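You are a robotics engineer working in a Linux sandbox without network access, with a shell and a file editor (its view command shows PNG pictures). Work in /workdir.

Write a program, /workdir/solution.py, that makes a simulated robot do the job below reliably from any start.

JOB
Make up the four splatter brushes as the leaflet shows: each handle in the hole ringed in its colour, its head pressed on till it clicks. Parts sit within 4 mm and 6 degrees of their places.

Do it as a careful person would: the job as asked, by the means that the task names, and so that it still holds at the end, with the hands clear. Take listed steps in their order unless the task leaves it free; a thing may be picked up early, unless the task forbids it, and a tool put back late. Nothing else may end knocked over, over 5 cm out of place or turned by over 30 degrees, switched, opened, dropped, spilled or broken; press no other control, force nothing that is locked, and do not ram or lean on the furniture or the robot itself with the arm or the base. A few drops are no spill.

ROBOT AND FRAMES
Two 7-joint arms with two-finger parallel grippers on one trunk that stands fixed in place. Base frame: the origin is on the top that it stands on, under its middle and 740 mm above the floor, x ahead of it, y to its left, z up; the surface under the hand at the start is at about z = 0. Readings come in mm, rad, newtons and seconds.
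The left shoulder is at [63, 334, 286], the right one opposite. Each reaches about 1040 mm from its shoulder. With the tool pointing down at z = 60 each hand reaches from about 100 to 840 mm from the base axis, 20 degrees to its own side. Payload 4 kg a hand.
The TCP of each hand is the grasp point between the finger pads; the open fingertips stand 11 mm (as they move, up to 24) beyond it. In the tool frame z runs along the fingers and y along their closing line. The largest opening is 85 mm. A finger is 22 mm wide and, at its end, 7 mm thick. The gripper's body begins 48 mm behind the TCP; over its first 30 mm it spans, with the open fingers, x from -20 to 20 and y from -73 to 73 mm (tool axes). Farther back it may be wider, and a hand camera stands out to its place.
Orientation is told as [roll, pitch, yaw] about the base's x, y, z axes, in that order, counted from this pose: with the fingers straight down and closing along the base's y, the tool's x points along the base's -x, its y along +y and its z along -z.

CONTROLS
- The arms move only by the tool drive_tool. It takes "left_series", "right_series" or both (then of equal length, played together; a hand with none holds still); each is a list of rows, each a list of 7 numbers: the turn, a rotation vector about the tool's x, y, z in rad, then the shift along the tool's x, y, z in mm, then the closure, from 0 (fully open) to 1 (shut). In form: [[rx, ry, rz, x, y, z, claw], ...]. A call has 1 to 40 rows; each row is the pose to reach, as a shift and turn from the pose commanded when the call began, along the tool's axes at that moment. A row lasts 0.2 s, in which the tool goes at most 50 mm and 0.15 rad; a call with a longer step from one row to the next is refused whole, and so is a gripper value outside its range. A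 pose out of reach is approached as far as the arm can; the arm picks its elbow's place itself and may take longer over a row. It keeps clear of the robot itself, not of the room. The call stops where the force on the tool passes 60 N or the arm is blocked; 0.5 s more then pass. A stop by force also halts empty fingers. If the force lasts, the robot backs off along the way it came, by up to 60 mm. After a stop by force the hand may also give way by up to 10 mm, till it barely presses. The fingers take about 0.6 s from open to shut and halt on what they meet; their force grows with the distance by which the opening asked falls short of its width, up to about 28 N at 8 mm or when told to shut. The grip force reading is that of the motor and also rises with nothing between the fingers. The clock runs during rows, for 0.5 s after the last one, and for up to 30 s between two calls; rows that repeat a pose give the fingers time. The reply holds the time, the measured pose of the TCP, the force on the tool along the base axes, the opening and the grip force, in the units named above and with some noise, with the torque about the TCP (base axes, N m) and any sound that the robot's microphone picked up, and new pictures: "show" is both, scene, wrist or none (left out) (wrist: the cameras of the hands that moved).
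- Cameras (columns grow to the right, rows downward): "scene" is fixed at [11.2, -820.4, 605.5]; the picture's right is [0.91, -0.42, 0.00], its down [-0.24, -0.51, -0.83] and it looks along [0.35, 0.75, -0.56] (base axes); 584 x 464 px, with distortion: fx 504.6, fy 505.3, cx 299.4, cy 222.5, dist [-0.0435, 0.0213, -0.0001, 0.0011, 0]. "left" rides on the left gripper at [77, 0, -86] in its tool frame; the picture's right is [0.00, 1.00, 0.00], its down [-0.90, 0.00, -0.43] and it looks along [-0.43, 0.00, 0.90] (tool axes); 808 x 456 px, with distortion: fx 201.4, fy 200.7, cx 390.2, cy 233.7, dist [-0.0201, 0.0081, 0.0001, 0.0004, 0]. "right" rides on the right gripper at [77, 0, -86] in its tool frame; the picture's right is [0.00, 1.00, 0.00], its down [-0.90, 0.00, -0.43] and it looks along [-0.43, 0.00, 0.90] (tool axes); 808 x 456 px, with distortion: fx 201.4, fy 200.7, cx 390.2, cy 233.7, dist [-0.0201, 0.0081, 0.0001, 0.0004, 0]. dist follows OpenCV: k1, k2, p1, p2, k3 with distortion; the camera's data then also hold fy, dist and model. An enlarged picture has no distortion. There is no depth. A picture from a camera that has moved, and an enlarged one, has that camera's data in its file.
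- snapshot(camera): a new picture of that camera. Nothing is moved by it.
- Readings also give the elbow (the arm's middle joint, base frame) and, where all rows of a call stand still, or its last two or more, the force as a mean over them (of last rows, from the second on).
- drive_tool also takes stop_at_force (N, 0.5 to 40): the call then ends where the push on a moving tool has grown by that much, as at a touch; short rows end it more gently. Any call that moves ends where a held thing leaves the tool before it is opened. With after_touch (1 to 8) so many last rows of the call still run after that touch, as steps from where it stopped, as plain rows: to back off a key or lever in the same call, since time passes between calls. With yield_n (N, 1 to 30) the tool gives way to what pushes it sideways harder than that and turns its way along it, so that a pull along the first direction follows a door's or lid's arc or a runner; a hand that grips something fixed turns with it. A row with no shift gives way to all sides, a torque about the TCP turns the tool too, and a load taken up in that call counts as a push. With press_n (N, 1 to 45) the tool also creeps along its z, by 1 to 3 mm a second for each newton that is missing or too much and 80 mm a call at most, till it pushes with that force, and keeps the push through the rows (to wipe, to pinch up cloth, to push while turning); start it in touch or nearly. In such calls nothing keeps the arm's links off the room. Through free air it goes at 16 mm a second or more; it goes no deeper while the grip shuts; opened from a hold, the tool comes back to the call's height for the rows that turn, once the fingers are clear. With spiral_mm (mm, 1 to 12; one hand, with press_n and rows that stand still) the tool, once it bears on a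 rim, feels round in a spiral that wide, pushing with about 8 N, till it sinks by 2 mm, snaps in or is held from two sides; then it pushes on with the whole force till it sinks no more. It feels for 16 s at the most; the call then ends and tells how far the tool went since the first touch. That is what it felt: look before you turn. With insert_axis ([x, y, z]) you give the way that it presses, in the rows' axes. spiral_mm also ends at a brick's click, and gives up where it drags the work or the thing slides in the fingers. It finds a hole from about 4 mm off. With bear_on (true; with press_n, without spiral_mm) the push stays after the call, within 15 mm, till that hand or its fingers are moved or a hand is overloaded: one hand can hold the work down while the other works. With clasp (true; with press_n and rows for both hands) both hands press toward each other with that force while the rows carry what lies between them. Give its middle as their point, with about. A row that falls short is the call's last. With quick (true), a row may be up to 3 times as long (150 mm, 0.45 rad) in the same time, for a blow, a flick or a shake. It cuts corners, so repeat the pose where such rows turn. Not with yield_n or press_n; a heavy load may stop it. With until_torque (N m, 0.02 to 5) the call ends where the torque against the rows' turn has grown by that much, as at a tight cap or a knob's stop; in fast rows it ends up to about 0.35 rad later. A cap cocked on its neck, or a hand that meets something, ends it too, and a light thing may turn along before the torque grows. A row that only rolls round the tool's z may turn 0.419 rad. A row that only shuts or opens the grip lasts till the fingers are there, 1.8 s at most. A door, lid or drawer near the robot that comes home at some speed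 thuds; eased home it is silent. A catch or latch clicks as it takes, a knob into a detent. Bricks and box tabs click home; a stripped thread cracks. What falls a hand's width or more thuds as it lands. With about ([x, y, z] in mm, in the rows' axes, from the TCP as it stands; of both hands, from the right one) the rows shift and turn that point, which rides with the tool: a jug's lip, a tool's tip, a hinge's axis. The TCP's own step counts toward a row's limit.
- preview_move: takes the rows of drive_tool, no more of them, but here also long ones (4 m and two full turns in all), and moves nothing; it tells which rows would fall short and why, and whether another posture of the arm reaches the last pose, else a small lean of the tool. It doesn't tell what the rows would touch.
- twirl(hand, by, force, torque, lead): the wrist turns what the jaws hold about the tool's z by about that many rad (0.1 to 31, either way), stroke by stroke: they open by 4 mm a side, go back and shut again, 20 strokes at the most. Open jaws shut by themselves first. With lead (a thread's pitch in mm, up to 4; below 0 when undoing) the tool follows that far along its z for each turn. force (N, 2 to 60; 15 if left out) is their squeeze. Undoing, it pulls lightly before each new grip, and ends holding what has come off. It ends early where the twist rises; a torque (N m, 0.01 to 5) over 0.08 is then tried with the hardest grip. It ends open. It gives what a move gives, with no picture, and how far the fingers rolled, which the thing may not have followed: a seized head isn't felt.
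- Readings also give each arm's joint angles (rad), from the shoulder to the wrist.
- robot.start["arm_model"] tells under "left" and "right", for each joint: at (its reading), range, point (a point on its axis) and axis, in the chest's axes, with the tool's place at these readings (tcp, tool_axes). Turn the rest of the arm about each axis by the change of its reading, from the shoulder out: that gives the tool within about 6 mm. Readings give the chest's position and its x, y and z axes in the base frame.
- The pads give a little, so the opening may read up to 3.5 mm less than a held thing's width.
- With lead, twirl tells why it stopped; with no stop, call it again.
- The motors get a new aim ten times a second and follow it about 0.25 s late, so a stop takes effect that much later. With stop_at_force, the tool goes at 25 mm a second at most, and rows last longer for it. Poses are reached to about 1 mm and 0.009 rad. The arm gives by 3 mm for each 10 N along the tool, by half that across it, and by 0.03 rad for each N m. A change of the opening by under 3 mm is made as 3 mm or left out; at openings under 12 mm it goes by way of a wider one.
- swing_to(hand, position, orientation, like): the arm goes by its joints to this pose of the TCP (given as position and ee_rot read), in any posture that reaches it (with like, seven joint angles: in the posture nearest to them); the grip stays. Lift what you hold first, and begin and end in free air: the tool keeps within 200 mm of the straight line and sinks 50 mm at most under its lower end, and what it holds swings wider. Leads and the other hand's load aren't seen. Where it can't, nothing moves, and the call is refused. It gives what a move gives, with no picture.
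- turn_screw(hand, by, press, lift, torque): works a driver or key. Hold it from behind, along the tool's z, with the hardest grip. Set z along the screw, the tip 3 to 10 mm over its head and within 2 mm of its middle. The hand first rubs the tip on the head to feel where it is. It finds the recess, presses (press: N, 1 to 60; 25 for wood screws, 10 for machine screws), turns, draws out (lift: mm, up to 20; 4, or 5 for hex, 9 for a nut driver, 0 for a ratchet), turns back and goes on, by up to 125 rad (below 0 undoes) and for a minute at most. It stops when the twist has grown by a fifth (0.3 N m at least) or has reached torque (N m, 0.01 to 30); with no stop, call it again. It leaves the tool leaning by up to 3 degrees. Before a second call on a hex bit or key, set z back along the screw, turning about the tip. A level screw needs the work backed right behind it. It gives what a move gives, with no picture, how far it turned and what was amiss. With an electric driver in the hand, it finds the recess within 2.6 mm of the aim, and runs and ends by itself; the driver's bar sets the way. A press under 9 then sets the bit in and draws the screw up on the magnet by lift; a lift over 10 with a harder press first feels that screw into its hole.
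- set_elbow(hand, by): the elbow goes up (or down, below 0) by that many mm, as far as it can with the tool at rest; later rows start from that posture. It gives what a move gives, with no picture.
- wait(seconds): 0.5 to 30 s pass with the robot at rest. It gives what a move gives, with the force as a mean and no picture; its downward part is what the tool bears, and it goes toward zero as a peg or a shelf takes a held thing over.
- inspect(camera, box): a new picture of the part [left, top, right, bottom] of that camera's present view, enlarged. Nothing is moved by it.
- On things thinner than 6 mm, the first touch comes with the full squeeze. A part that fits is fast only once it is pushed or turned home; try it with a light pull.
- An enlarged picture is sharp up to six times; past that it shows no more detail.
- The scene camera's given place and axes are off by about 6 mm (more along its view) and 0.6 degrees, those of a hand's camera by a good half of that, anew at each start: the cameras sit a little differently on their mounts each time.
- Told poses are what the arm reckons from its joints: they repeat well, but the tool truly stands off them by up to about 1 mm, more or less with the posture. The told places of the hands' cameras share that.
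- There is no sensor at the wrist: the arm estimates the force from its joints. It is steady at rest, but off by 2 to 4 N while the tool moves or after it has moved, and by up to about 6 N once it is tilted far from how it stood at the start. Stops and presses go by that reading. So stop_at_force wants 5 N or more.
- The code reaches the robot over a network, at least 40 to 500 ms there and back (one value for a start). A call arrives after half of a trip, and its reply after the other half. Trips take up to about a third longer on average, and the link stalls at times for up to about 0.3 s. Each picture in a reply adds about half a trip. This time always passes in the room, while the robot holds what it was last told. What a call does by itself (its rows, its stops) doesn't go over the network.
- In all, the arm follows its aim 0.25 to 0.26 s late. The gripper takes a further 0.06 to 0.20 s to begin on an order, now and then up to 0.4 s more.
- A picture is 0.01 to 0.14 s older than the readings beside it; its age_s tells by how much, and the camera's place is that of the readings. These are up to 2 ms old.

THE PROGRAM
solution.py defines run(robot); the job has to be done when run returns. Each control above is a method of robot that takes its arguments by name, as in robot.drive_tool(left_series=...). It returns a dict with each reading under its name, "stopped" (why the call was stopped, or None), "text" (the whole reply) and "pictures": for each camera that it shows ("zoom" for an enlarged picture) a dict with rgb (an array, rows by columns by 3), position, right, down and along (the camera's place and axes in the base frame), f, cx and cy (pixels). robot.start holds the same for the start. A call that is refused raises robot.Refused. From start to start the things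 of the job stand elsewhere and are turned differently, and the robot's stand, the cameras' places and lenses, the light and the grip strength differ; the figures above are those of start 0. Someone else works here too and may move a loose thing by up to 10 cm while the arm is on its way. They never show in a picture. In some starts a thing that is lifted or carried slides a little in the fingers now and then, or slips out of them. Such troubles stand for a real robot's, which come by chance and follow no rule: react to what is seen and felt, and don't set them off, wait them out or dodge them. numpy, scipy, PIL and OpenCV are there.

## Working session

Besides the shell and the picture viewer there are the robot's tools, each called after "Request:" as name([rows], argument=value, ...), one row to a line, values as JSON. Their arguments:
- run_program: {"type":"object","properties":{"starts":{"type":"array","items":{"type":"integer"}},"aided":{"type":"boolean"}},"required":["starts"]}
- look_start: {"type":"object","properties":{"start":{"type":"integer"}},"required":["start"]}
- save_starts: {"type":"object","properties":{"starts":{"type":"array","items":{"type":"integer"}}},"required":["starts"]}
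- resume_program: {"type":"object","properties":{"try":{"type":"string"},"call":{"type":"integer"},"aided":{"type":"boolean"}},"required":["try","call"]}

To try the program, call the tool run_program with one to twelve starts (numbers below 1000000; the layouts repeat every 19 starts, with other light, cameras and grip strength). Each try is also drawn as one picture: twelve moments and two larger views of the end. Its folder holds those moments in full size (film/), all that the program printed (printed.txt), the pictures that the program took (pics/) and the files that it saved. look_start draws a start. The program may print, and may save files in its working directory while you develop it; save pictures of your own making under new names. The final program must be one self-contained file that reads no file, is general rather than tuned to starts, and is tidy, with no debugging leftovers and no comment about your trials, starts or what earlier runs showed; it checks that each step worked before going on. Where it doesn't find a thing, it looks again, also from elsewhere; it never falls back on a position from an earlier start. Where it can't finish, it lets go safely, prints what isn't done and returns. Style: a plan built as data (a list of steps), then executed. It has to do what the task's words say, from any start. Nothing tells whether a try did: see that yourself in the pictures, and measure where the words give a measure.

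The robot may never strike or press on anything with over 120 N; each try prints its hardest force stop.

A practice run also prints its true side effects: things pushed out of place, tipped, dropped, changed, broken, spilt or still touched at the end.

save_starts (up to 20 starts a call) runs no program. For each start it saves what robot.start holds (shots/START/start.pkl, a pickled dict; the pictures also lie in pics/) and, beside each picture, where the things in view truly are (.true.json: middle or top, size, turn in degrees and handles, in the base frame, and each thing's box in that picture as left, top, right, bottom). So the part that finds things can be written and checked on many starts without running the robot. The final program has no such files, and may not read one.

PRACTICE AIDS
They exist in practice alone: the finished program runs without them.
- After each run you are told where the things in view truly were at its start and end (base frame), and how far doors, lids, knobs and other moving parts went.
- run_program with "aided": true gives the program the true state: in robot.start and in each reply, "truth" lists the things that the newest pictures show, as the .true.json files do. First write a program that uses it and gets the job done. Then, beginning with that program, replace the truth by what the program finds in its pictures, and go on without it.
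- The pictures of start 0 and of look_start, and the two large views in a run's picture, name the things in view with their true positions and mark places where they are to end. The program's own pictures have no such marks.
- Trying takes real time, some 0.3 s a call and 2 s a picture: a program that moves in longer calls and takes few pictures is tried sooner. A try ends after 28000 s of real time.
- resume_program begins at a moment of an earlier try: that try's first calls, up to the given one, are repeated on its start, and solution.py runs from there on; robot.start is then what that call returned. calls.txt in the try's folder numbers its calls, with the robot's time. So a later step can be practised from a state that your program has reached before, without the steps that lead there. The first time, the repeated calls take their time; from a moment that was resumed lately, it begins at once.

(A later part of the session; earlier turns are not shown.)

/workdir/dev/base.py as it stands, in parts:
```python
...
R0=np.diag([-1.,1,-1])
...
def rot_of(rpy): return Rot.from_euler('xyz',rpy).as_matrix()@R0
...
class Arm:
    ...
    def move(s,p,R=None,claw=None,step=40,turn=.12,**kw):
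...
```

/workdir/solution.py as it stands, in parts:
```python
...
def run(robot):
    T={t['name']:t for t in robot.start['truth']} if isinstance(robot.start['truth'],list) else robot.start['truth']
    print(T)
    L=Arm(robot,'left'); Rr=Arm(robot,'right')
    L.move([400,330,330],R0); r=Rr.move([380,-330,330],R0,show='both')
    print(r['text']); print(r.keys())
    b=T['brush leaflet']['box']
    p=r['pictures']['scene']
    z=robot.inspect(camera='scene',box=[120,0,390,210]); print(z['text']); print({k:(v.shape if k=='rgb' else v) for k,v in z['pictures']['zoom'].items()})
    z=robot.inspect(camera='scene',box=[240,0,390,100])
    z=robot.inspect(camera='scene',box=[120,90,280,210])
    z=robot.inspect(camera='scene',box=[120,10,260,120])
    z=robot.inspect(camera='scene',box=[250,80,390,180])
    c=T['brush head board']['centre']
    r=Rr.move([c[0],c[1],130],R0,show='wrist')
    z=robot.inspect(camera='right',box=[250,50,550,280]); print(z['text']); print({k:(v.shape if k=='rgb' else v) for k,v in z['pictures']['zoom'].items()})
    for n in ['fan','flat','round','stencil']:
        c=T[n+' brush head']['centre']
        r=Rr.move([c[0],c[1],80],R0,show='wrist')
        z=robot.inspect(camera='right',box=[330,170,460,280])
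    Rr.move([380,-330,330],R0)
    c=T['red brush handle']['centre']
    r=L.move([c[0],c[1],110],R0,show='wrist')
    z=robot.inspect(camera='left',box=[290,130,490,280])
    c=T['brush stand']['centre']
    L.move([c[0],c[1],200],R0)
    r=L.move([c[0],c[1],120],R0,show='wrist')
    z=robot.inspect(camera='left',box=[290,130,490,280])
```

```bash
cd /workdir; sed -i "/\['box'\]/d; s/^    print(T)//" solution.py; sed -i "s/print(r\['text'\]); print(r.keys())//" solution.py
```

```text
(no output)
```

Request:
run_program(starts=[4], aided=true)

```text
start 4: the program ran to its end; ended at 24 s after 23 calls; force stops 0; side effects: none; picture: runs/003_start4/film.png
truly, at the start (base frame, mm): brush stand middle [387.0, 33.0, 26.0], turned 39.0 degrees; red brush handle middle [385.0, 298.0, 25.0], turned 168.0 degrees; blue brush handle middle [284.0, 321.0, 25.0], turned 168.0 degrees; black brush handle middle [436.0, 287.0, 25.0], turned 168.0 degrees; yellow brush handle middle [335.0, 310.0, 25.0], turned 168.0 degrees; flat brush head middle [311.0, -187.0, 15.0], turned 10.0 degrees; stencil brush head middle [427.0, -163.0, 14.0], turned 73.0 degrees; fan brush head middle [439.0, -311.0, 15.0], turned -139.0 degrees; round brush head middle [383.0, -204.0, 15.0], turned 113.0 degrees; handle board middle [359.0, 304.0, 13.0], turned -102.0 degrees; brush leaflet middle [640.0, 27.0, 133.0], turned -89.0 degrees; brush head board middle [377.0, -243.0, 9.0], turned -101.0 degrees
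truly, at the end (base frame, mm): brush stand middle [387.0, 33.0, 26.0], turned 39.0 degrees; red brush handle middle [385.0, 298.0, 25.0], turned 168.0 degrees; blue brush handle middle [284.0, 321.0, 25.0], turned 168.0 degrees; black brush handle middle [436.0, 287.0, 25.0], turned 168.0 degrees; yellow brush handle middle [335.0, 310.0, 25.0], turned 168.0 degrees; flat brush head middle [311.0, -187.0, 15.0], turned 10.0 degrees; stencil brush head middle [427.0, -163.0, 14.0], turned 73.0 degrees; fan brush head middle [439.0, -311.0, 15.0], turned -139.0 degrees; round brush head middle [383.0, -204.0, 15.0], turned 113.0 degrees; brush leaflet middle [640.0, 27.0, 133.0], turned -89.0 degrees; handle board middle [359.0, 304.0, 13.0], turned -102.0 degrees; brush head board middle [377.0, -243.0, 9.0], turned -101.0 degrees
2.15 times; it has an f, cx and cy of its own
{'position': array([  15. ,  163.5, 1018.3]), 'right': array([-0.323 , -0.9464,  0.    ]), 'down': array([-0.8699,  0.2969, -0.3939]), 'along': array([ 0.3728, -0.1272, -0.9192]), 'f': 1304.2, 'cx': 388.6, 'cy': 484.7, 'age_s': 0.12, 'rgb': (462, 584, 3)}
1.95 times; it has an f, cx and cy of its own
{'position': array([ 300.1, -242.1,  215.6]), 'right': array([ 1.e-04,  1.e+00, -9.e-04]), 'down': array([9.028e-01, 3.000e-04, 4.300e-01]), 'along': array([ 4.300e-01, -9.000e-04, -9.028e-01]), 'f': 392.5, 'cx': 385.0, 'cy': 363.9, 'age_s': 0.047, 'rgb': (455, 808, 3)}
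```

```bash
cd /workdir; ls runs/003_start4 runs/003_start4/*/; cat runs/003_start4/calls.txt | cut -c1-200; cat runs/003_start4/printed.txt
```

```text
runs/003_start4:
calls.txt
film
film.png
pics
printed.txt
solution.py

runs/003_start4/film/:
00_0s.png
01_0s.png
02_5s.png
03_5s.png
04_12s.png
05_12s.png
06_17s.png
07_17s.png
08_23s.png
09_23s.png
10_24s.png
11_24s.png

runs/003_start4/pics/:
000_left.json
000_left.png
000_right.json
000_right.png
000_scene.json
000_scene.png
002_right.json
002_right.png
002_scene.json
002_scene.png
003_zoom.json
003_zoom.png
004_zoom.json
004_zoom.png
005_zoom.json
005_zoom.png
006_zoom.json
006_zoom.png
007_zoom.json
007_zoom.png
008_right.json
008_right.png
009_zoom.json
009_zoom.png
010_right.json
010_right.png
011_zoom.json
011_zoom.png
012_right.json
012_right.png
014_zoom.json
014_zoom.png
015_right.json
015_right.png
016_zoom.json
016_zoom.png
017_right.json
017_right.png
018_zoom.json
018_zoom.png
021_left.json
021_left.png
022_zoom.json
022_zoom.png
024_left.json
024_left.png
026_zoom.json
026_zoom.png
1 1.2 s drive_tool
2 5.4 s drive_tool
3 5.6 s inspect
4 5.8 s inspect
5 6.0 s inspect
6 6.2 s inspect
7 6.3 s inspect
8 8.2 s drive_tool
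9 8.4 s inspect
10 9.8 s drive_tool
11 10.0 s inspect
12 11.8 s drive_tool
13 12.0 s inspect
14 13.2 s drive_tool
15 13.3 s inspect
16 14.4 s drive_tool
17 14.6 s inspect
18 16.9 s drive_tool
19 19.4 s drive_tool
20 19.6 s inspect
21 21.6 s drive_tool
22 23.4 s drive_tool
23 23.6 s inspect
2.15 times; it has an f, cx and cy of its own
{'position': array([  15. ,  163.5, 1018.3]), 'right': array([-0.323 , -0.9464,  0.    ]), 'down': array([-0.8699,  0.2969, -0.3939]), 'along': array([ 0.3728, -0.1272, -0.9192]), 'f': 1304.2, 'cx': 388.6, 'cy': 484.7, 'age_s': 0.12, 'rgb': (462, 584, 3)}
1.95 times; it has an f, cx and cy of its own
{'position': array([ 300.1, -242.1,  215.6]), 'right': array([ 1.e-04,  1.e+00, -9.e-04]), 'down': array([9.028e-01, 3.000e-04, 4.300e-01]), 'along': array([ 4.300e-01, -9.000e-04, -9.028e-01]), 'f': 392.5, 'cx': 385.0, 'cy': 363.9, 'age_s': 0.047, 'rgb': (455, 808, 3)}
```

```bash
cd /workdir; cat > dev/mont.py <<'EOF'
import sys,cv2,numpy as np
def mont(files,cols,w,out,label=True):
    ims=[]
    for f in files:
        im=cv2.imread(f) if isinstance(f,str) else f
        s=w/im.shape[1]; im=cv2.resize(im,None,fx=s,fy=s,interpolation=cv2.INTER_CUBIC if s>1 else cv2.INTER_AREA)
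        if label and isinstance(f,str): cv2.putText(im,f.split('/')[-1],(3,14),0,.5,(0,255,255),1)
        ims.append(im)
    h=max(i.shape[0] for i in ims)
    rows=(len(ims)+cols-1)//cols
    M=np.zeros((rows*h,cols*w,3),np.uint8)
    for k,i in enumerate(ims): M[k//cols*h:k//cols*h+i.shape[0],k%cols*w:k%cols*w+min(w,i.shape[1])]=i[:,:w]
    cv2.imwrite(out,M)
if __name__=='__main__': mont(sys.argv[4:],int(sys.argv[2]),int(sys.argv[3]),sys.argv[1])
EOF
P=runs/003_start4/pics; python3 dev/mont.py view/a.png 2 900 $P/003_zoom.png $P/004_zoom.png $P/005_zoom.png $P/007_zoom.png;  python3 dev/mont.py view/b.png 2 808 $P/008_right.png $P/009_zoom.png $P/011_zoom.png $P/014_zoom.png $P/016_zoom.png $P/018_zoom.png; python3 dev/mont.py view/c.png 2 808 $P/021_left.png $P/022_zoom.png $P/024_left.png $P/026_zoom.png
```

```text
(no output)
```

View /workdir/view/a.png

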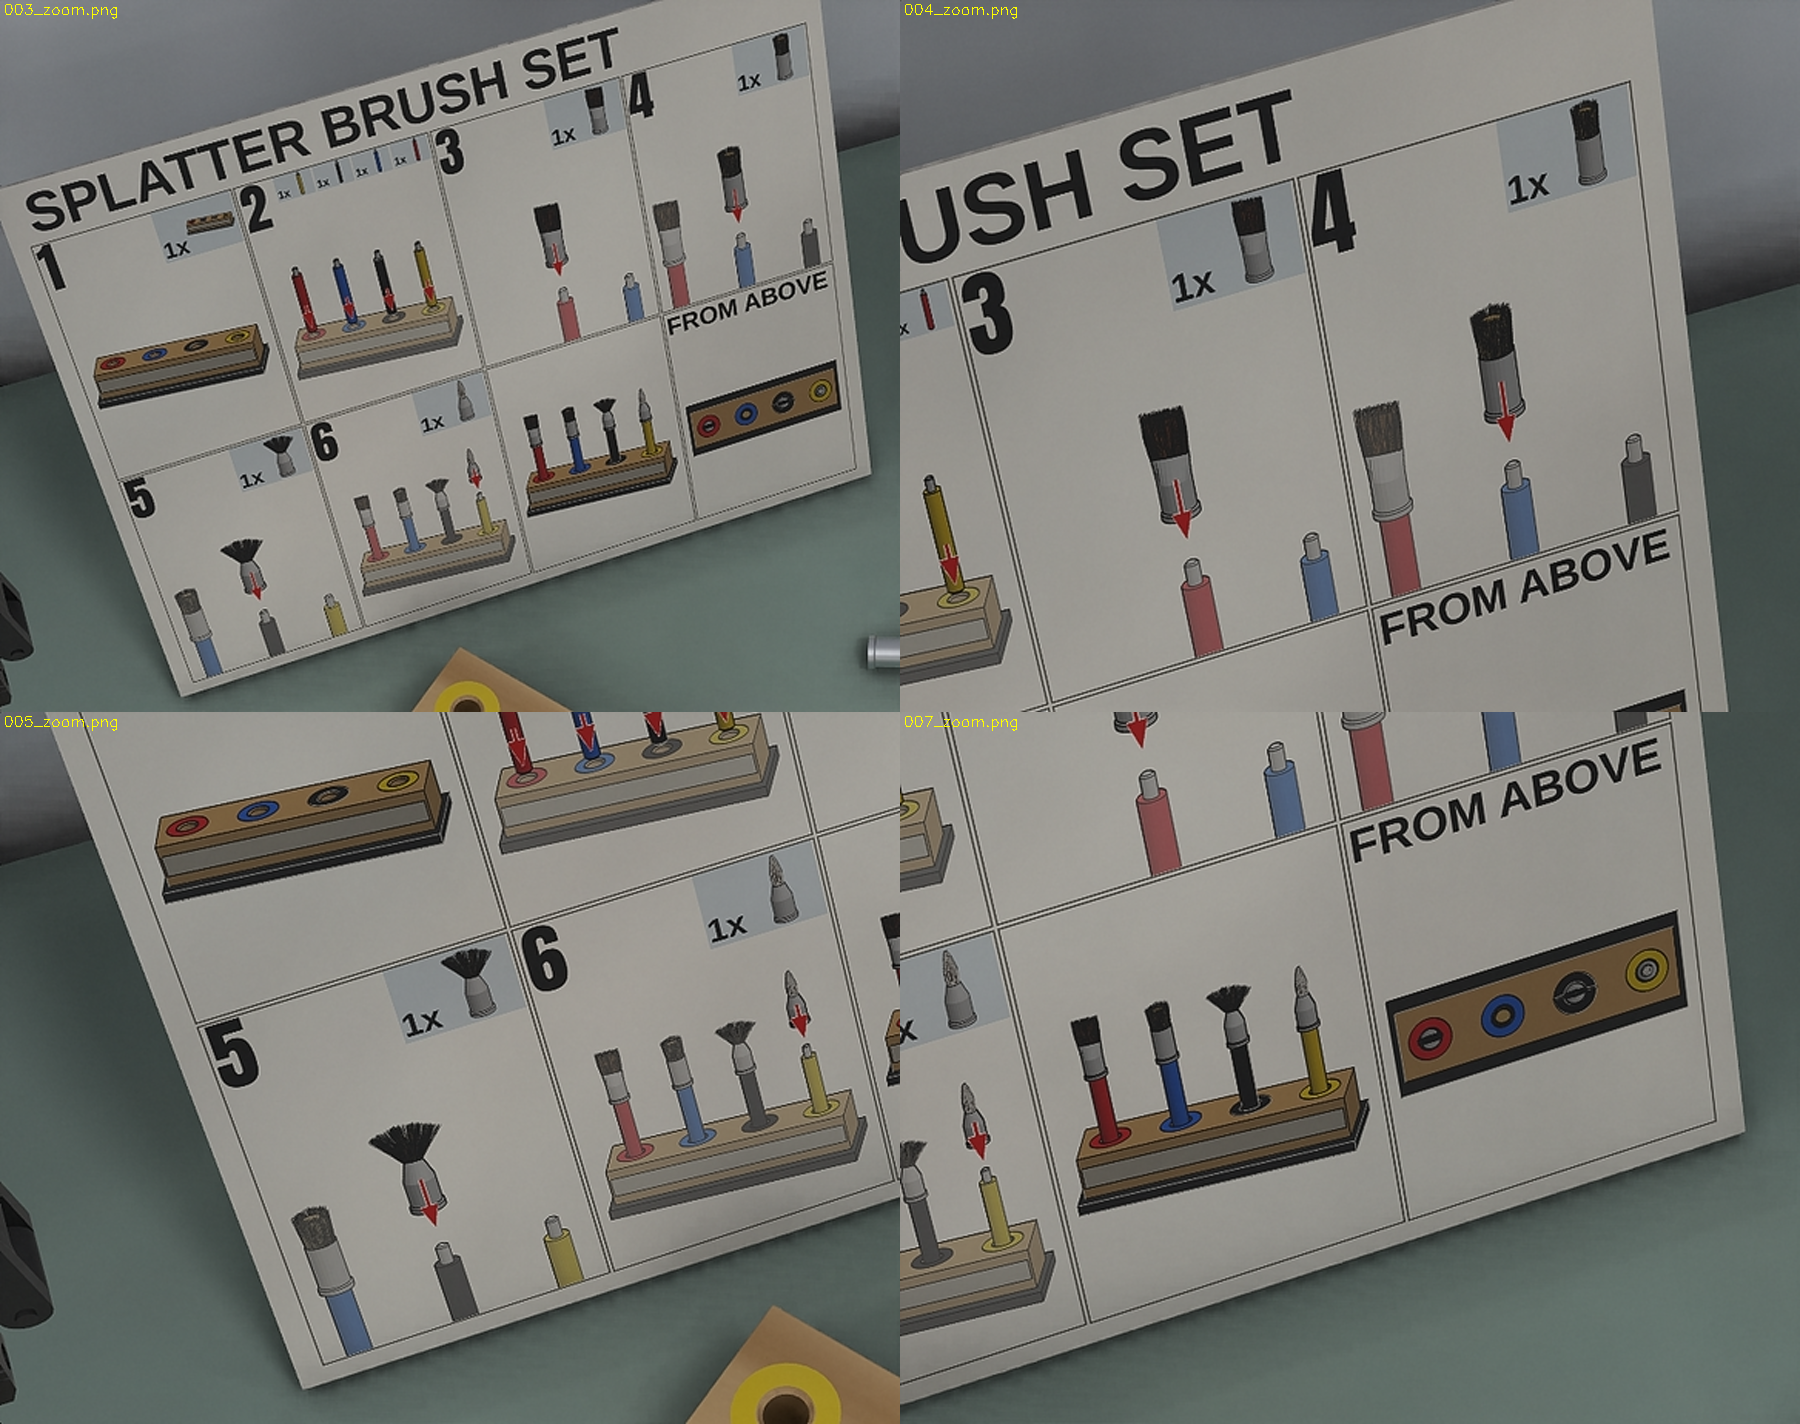

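View /workdir/view/b.png

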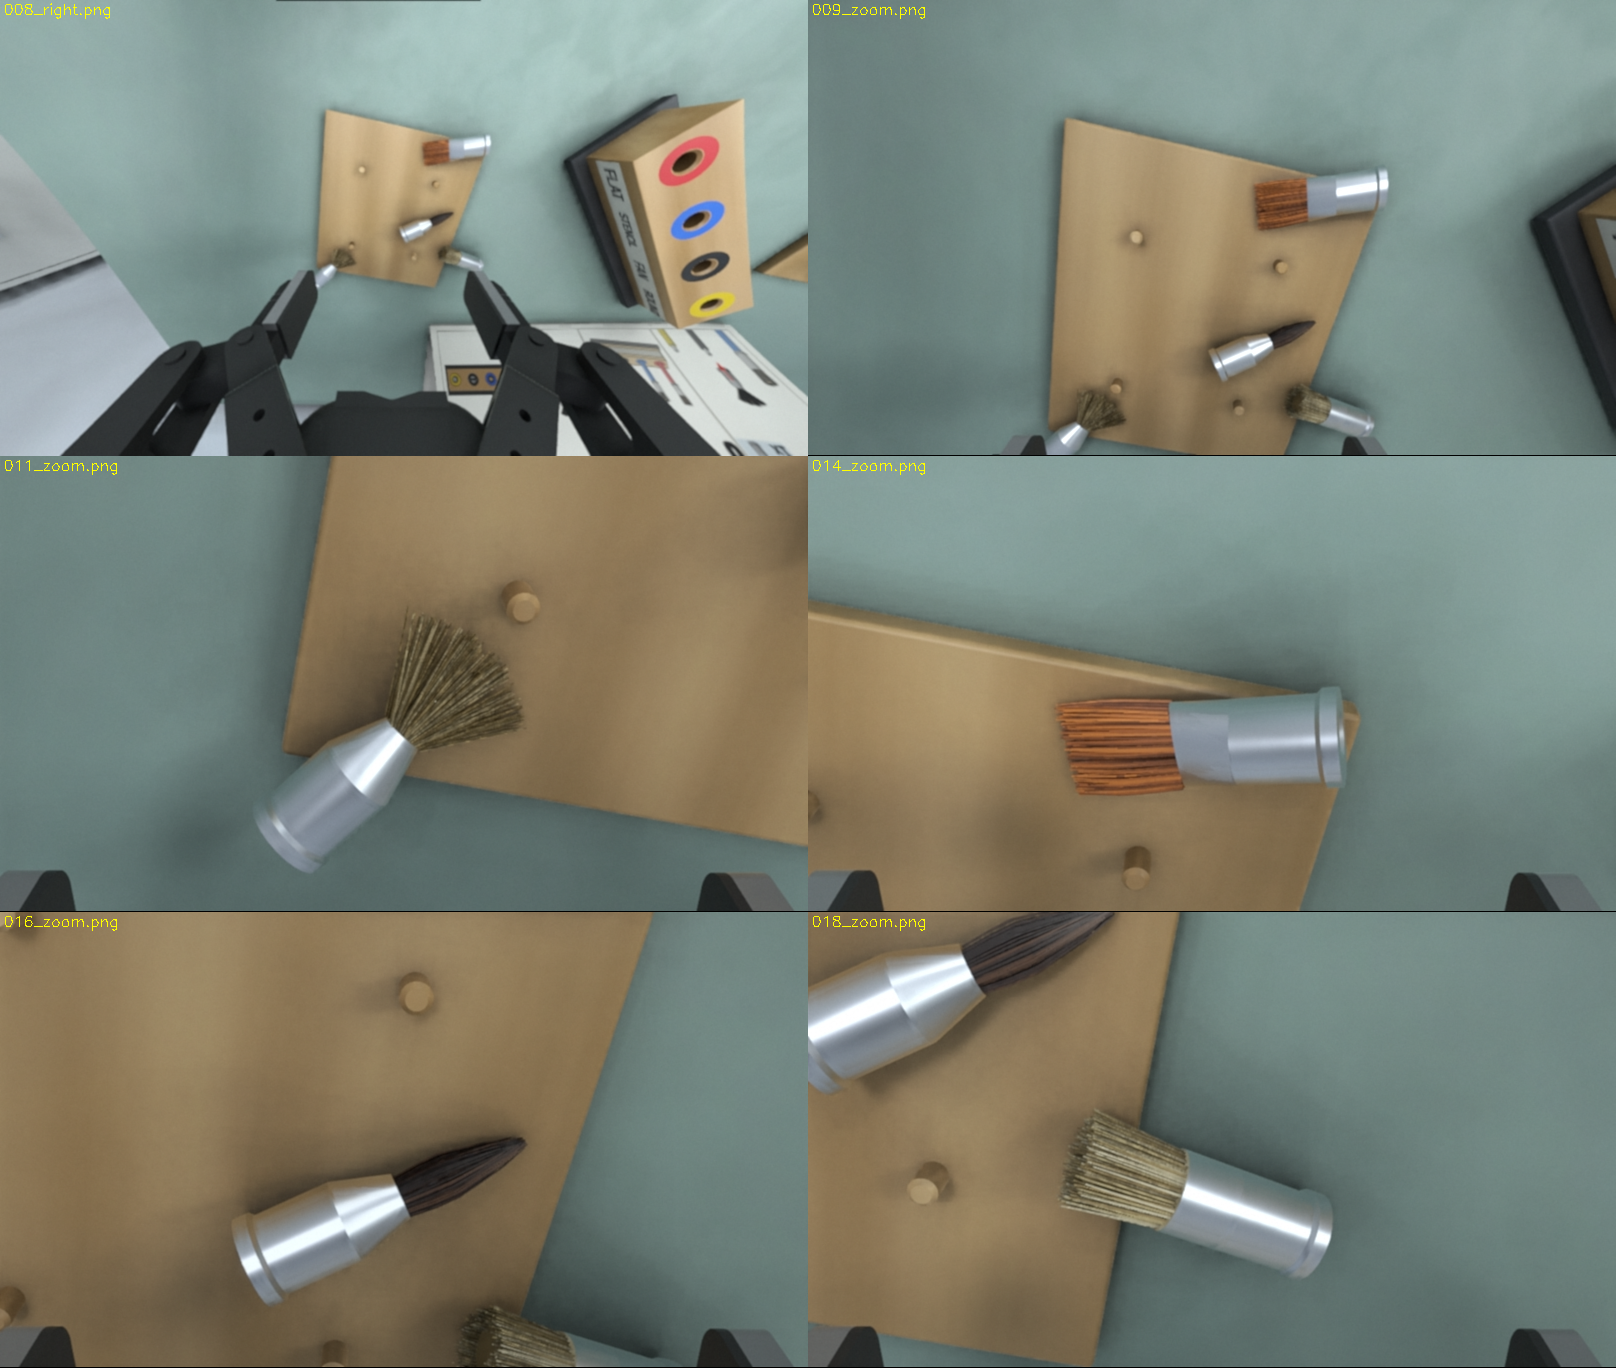

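View /workdir/view/c.png

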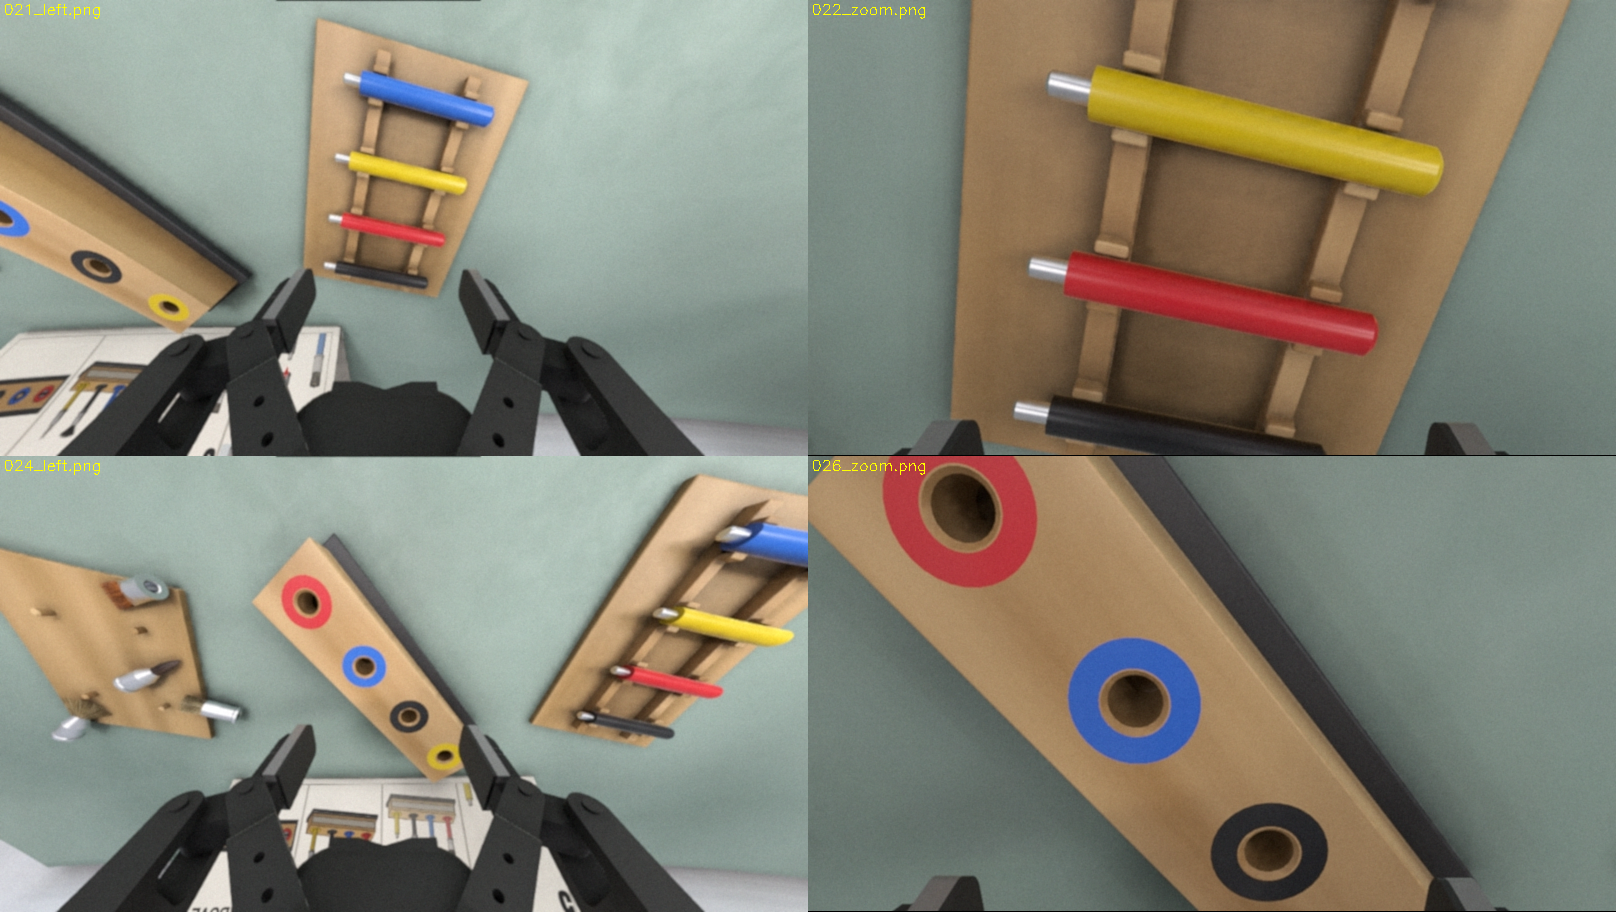

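```bash
cd /workdir; cat >> dev/base.py <<'EOF'
CAM_AT=np.array([77.,0,-86]); CAM_AX=np.array([[0,1,0],[-.9028,0,-.43],[-.43,0,.9028]])
def look(arm,pt,span):
    robot=arm.robot; s=robot.start['pictures'][arm.hand]
    p=np.array(arm.last[arm.hand+'_position']); R=rot_of(arm.last[arm.hand+'_ee_rot'])
    c=CAM_AX@(R.T@(np.asarray(pt,float)-p)-CAM_AT)
    u=s['f']*c[0]/c[2]+s['cx']; v=s['f']*c[1]/c[2]+s['cy']
    h=np.clip(s['f']*span/c[2]/2,38,227); w=h*808/456
    u=np.clip(u,w,808-w); v=np.clip(v,h,456-h)
    return robot.inspect(camera=arm.hand,box=[int(u-w),int(v-h),int(u+w),int(v+h)])['pictures']['zoom']
def yawed(a,tilt=0): return Rot.from_euler('z',a).as_matrix()@Rot.from_euler('y',tilt).as_matrix()@R0
EOF
cat dev/base.py > solution.py; cat >> solution.py <<'EOF'
import pickle
def run(robot):
    T={t['name']:t for t in robot.start['truth']}
    D={'truth':T,'pics':[]}
    def keep(tag,arm,p):
        p=dict(p); p['png']=cv2.imencode('.png',p.pop('rgb')[:,:,::-1])[1]; p['tag']=tag; p['hand']=arm.hand
        p['tcp']=arm.last[arm.hand+'_position']; p['rpy']=arm.last[arm.hand+'_ee_rot']; p['q']=arm.last[arm.hand+'_joint angles']
        D['pics'].append(p)
    L=Arm(robot,'left'); Rr=Arm(robot,'right')
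    L.move([L.p[0]-50,L.p[1],360],R0); Rr.move([Rr.p[0]-50,Rr.p[1],360],R0)
    r=L.move([400,200,330],R0,show='wrist'); keep('surveyL',L,r['pictures']['left'])
    r=Rr.move([400,-230,330],R0,show='wrist'); keep('surveyR',Rr,r['pictures']['right'])
    keep('surveyLz',L,look(L,[350,200,0],420)); keep('surveyRz',Rr,look(Rr,[350,-250,0],420))
    L.move([400,330,330],R0)
    c=np.array(T['brush head board']['centre'])
    Rr.move([c[0]+35,c[1],200],R0); keep('board',Rr,look(Rr,c,290))
    for n in ['flat','stencil','fan','round']:
        c=np.array(T[n+' brush head']['centre'])
        for d in [(10,40),(10,-40)]:
            Rr.move([max(c[0]+d[0],310),c[1]+d[1],100],R0); keep(n,Rr,look(Rr,c,85))
    c=np.array(T['brush stand']['centre'])+[0,0,26]
    Rr.move([Rr.p[0],Rr.p[1],200],R0)
    Rr.move([c[0]+35,c[1],200],R0); keep('stand',Rr,look(Rr,c,250))
    Rr.move([380,-330,330],R0)
    c=np.array(T['handle board']['centre'])
    L.move([c[0]+35,c[1],200],R0); keep('rack',L,look(L,c,250))
    pickle.dump(D,open('data.pkl','wb'))
EOF
```

```text
(no output)
```

Request:
run_program(starts=[0,1], aided=true)

```text
start 0: the program ran to its end; ended at 36 s after 31 calls; force stops 0; side effects: none; picture: runs/004_start0/film.png
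truly, at the start (base frame, mm): brush stand middle [359.0, -95.0, 26.0], turned 77.0 degrees; red brush handle middle [415.0, 154.0, 25.0], turned 158.0 degrees; blue brush handle middle [318.0, 192.0, 25.0], turned 158.0 degrees; black brush handle middle [463.0, 135.0, 25.0], turned 158.0 degrees; yellow brush handle middle [366.0, 173.0, 25.0], turned 158.0 degrees; flat brush head middle [316.0, -303.0, 7.0], turned -123.0 degrees; stencil brush head middle [388.0, -374.0, 17.0], turned 150.0 degrees; fan brush head middle [497.0, -367.0, 13.0], turned 83.0 degrees; round brush head middle [316.0, -464.0, 7.0], turned 139.0 degrees; brush head board middle [405.0, -382.0, 9.0], turned -64.0 degrees; brush leaflet middle [652.0, -36.0, 133.0], turned -93.0 degrees; handle board middle [390.0, 163.0, 13.0], turned -112.0 degrees
truly, at the end (base frame, mm): brush stand middle [359.0, -95.0, 26.0], turned 77.0 degrees; red brush handle middle [415.0, 154.0, 25.0], turned 158.0 degrees; blue brush handle middle [318.0, 192.0, 25.0], turned 158.0 degrees; black brush handle middle [463.0, 135.0, 25.0], turned 158.0 degrees; yellow brush handle middle [366.0, 173.0, 25.0], turned 158.0 degrees; flat brush head middle [316.0, -303.0, 7.0], turned -123.0 degrees; stencil brush head middle [388.0, -374.0, 17.0], turned 150.0 degrees; fan brush head middle [497.0, -367.0, 13.0], turned 83.0 degrees; round brush head middle [316.0, -464.0, 7.0], turned 139.0 degrees; handle board middle [390.0, 163.0, 13.0], turned -112.0 degrees; brush leaflet middle [652.0, -36.0, 133.0], turned -93.0 degrees; brush head board middle [405.0, -382.0, 9.0], turned -64.0 degrees

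start 1: the program ran to its end; ended at 42 s after 31 calls; force stops 0; side effects: none; picture: runs/004_start1/film.png
truly, at the start (base frame, mm): brush stand middle [200.0, 101.0, 26.0], turned 126.0 degrees; red brush handle middle [292.0, 386.0, 25.0], turned 158.0 degrees; blue brush handle middle [196.0, 425.0, 25.0], turned 158.0 degrees; black brush handle middle [341.0, 367.0, 25.0], turned 158.0 degrees; yellow brush handle middle [244.0, 406.0, 25.0], turned 158.0 degrees; flat brush head middle [198.0, -88.0, 10.0], turned -152.0 degrees; stencil brush head middle [252.0, -232.0, 17.0], turned -57.0 degrees; fan brush head middle [200.0, -174.0, 13.0], turned -39.0 degrees; round brush head middle [414.0, -214.0, 7.0], turned -168.0 degrees; brush leaflet middle [549.0, 13.0, 133.0], turned -88.0 degrees; brush head board middle [285.0, -182.0, 9.0], turned -98.0 degrees; handle board middle [267.0, 396.0, 13.0], turned -112.0 degrees
truly, at the end (base frame, mm): brush stand middle [200.0, 101.0, 26.0], turned 126.0 degrees; red brush handle middle [292.0, 386.0, 25.0], turned 158.0 degrees; blue brush handle middle [196.0, 425.0, 25.0], turned 158.0 degrees; black brush handle middle [341.0, 367.0, 25.0], turned 158.0 degrees; yellow brush handle middle [244.0, 406.0, 25.0], turned 158.0 degrees; flat brush head middle [198.0, -88.0, 10.0], turned -152.0 degrees; stencil brush head middle [252.0, -232.0, 17.0], turned -57.0 degrees; fan brush head middle [200.0, -174.0, 13.0], turned -39.0 degrees; round brush head middle [414.0, -214.0, 7.0], turned -168.0 degrees; handle board middle [267.0, 396.0, 13.0], turned -112.0 degrees; brush head board middle [285.0, -182.0, 9.0], turned -98.0 degrees
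```

```bash
cd /workdir; ls runs/004_start0; cat > dev/load.py <<'EOF'
import pickle,glob,cv2,numpy as np
def load(run):
    D=pickle.load(open(glob.glob(f'/workdir/runs/{run}/**/data.pkl',recursive=True)[0],'rb'))
    for p in D['pics']: p['rgb']=cv2.imdecode(p['png'],1)[:,:,::-1].copy()
    return D
EOF
python3 -c "
import sys; sys.path.insert(0,'dev')
from load import *; from mont import mont
D=load('004_start0')
mont([p['rgb'][:,:,::-1].copy() for p in D['pics']],3,600,'view/a.png')
"
```

```text
calls.txt
data.pkl
film
film.png
pics
printed.txt
solution.py
```

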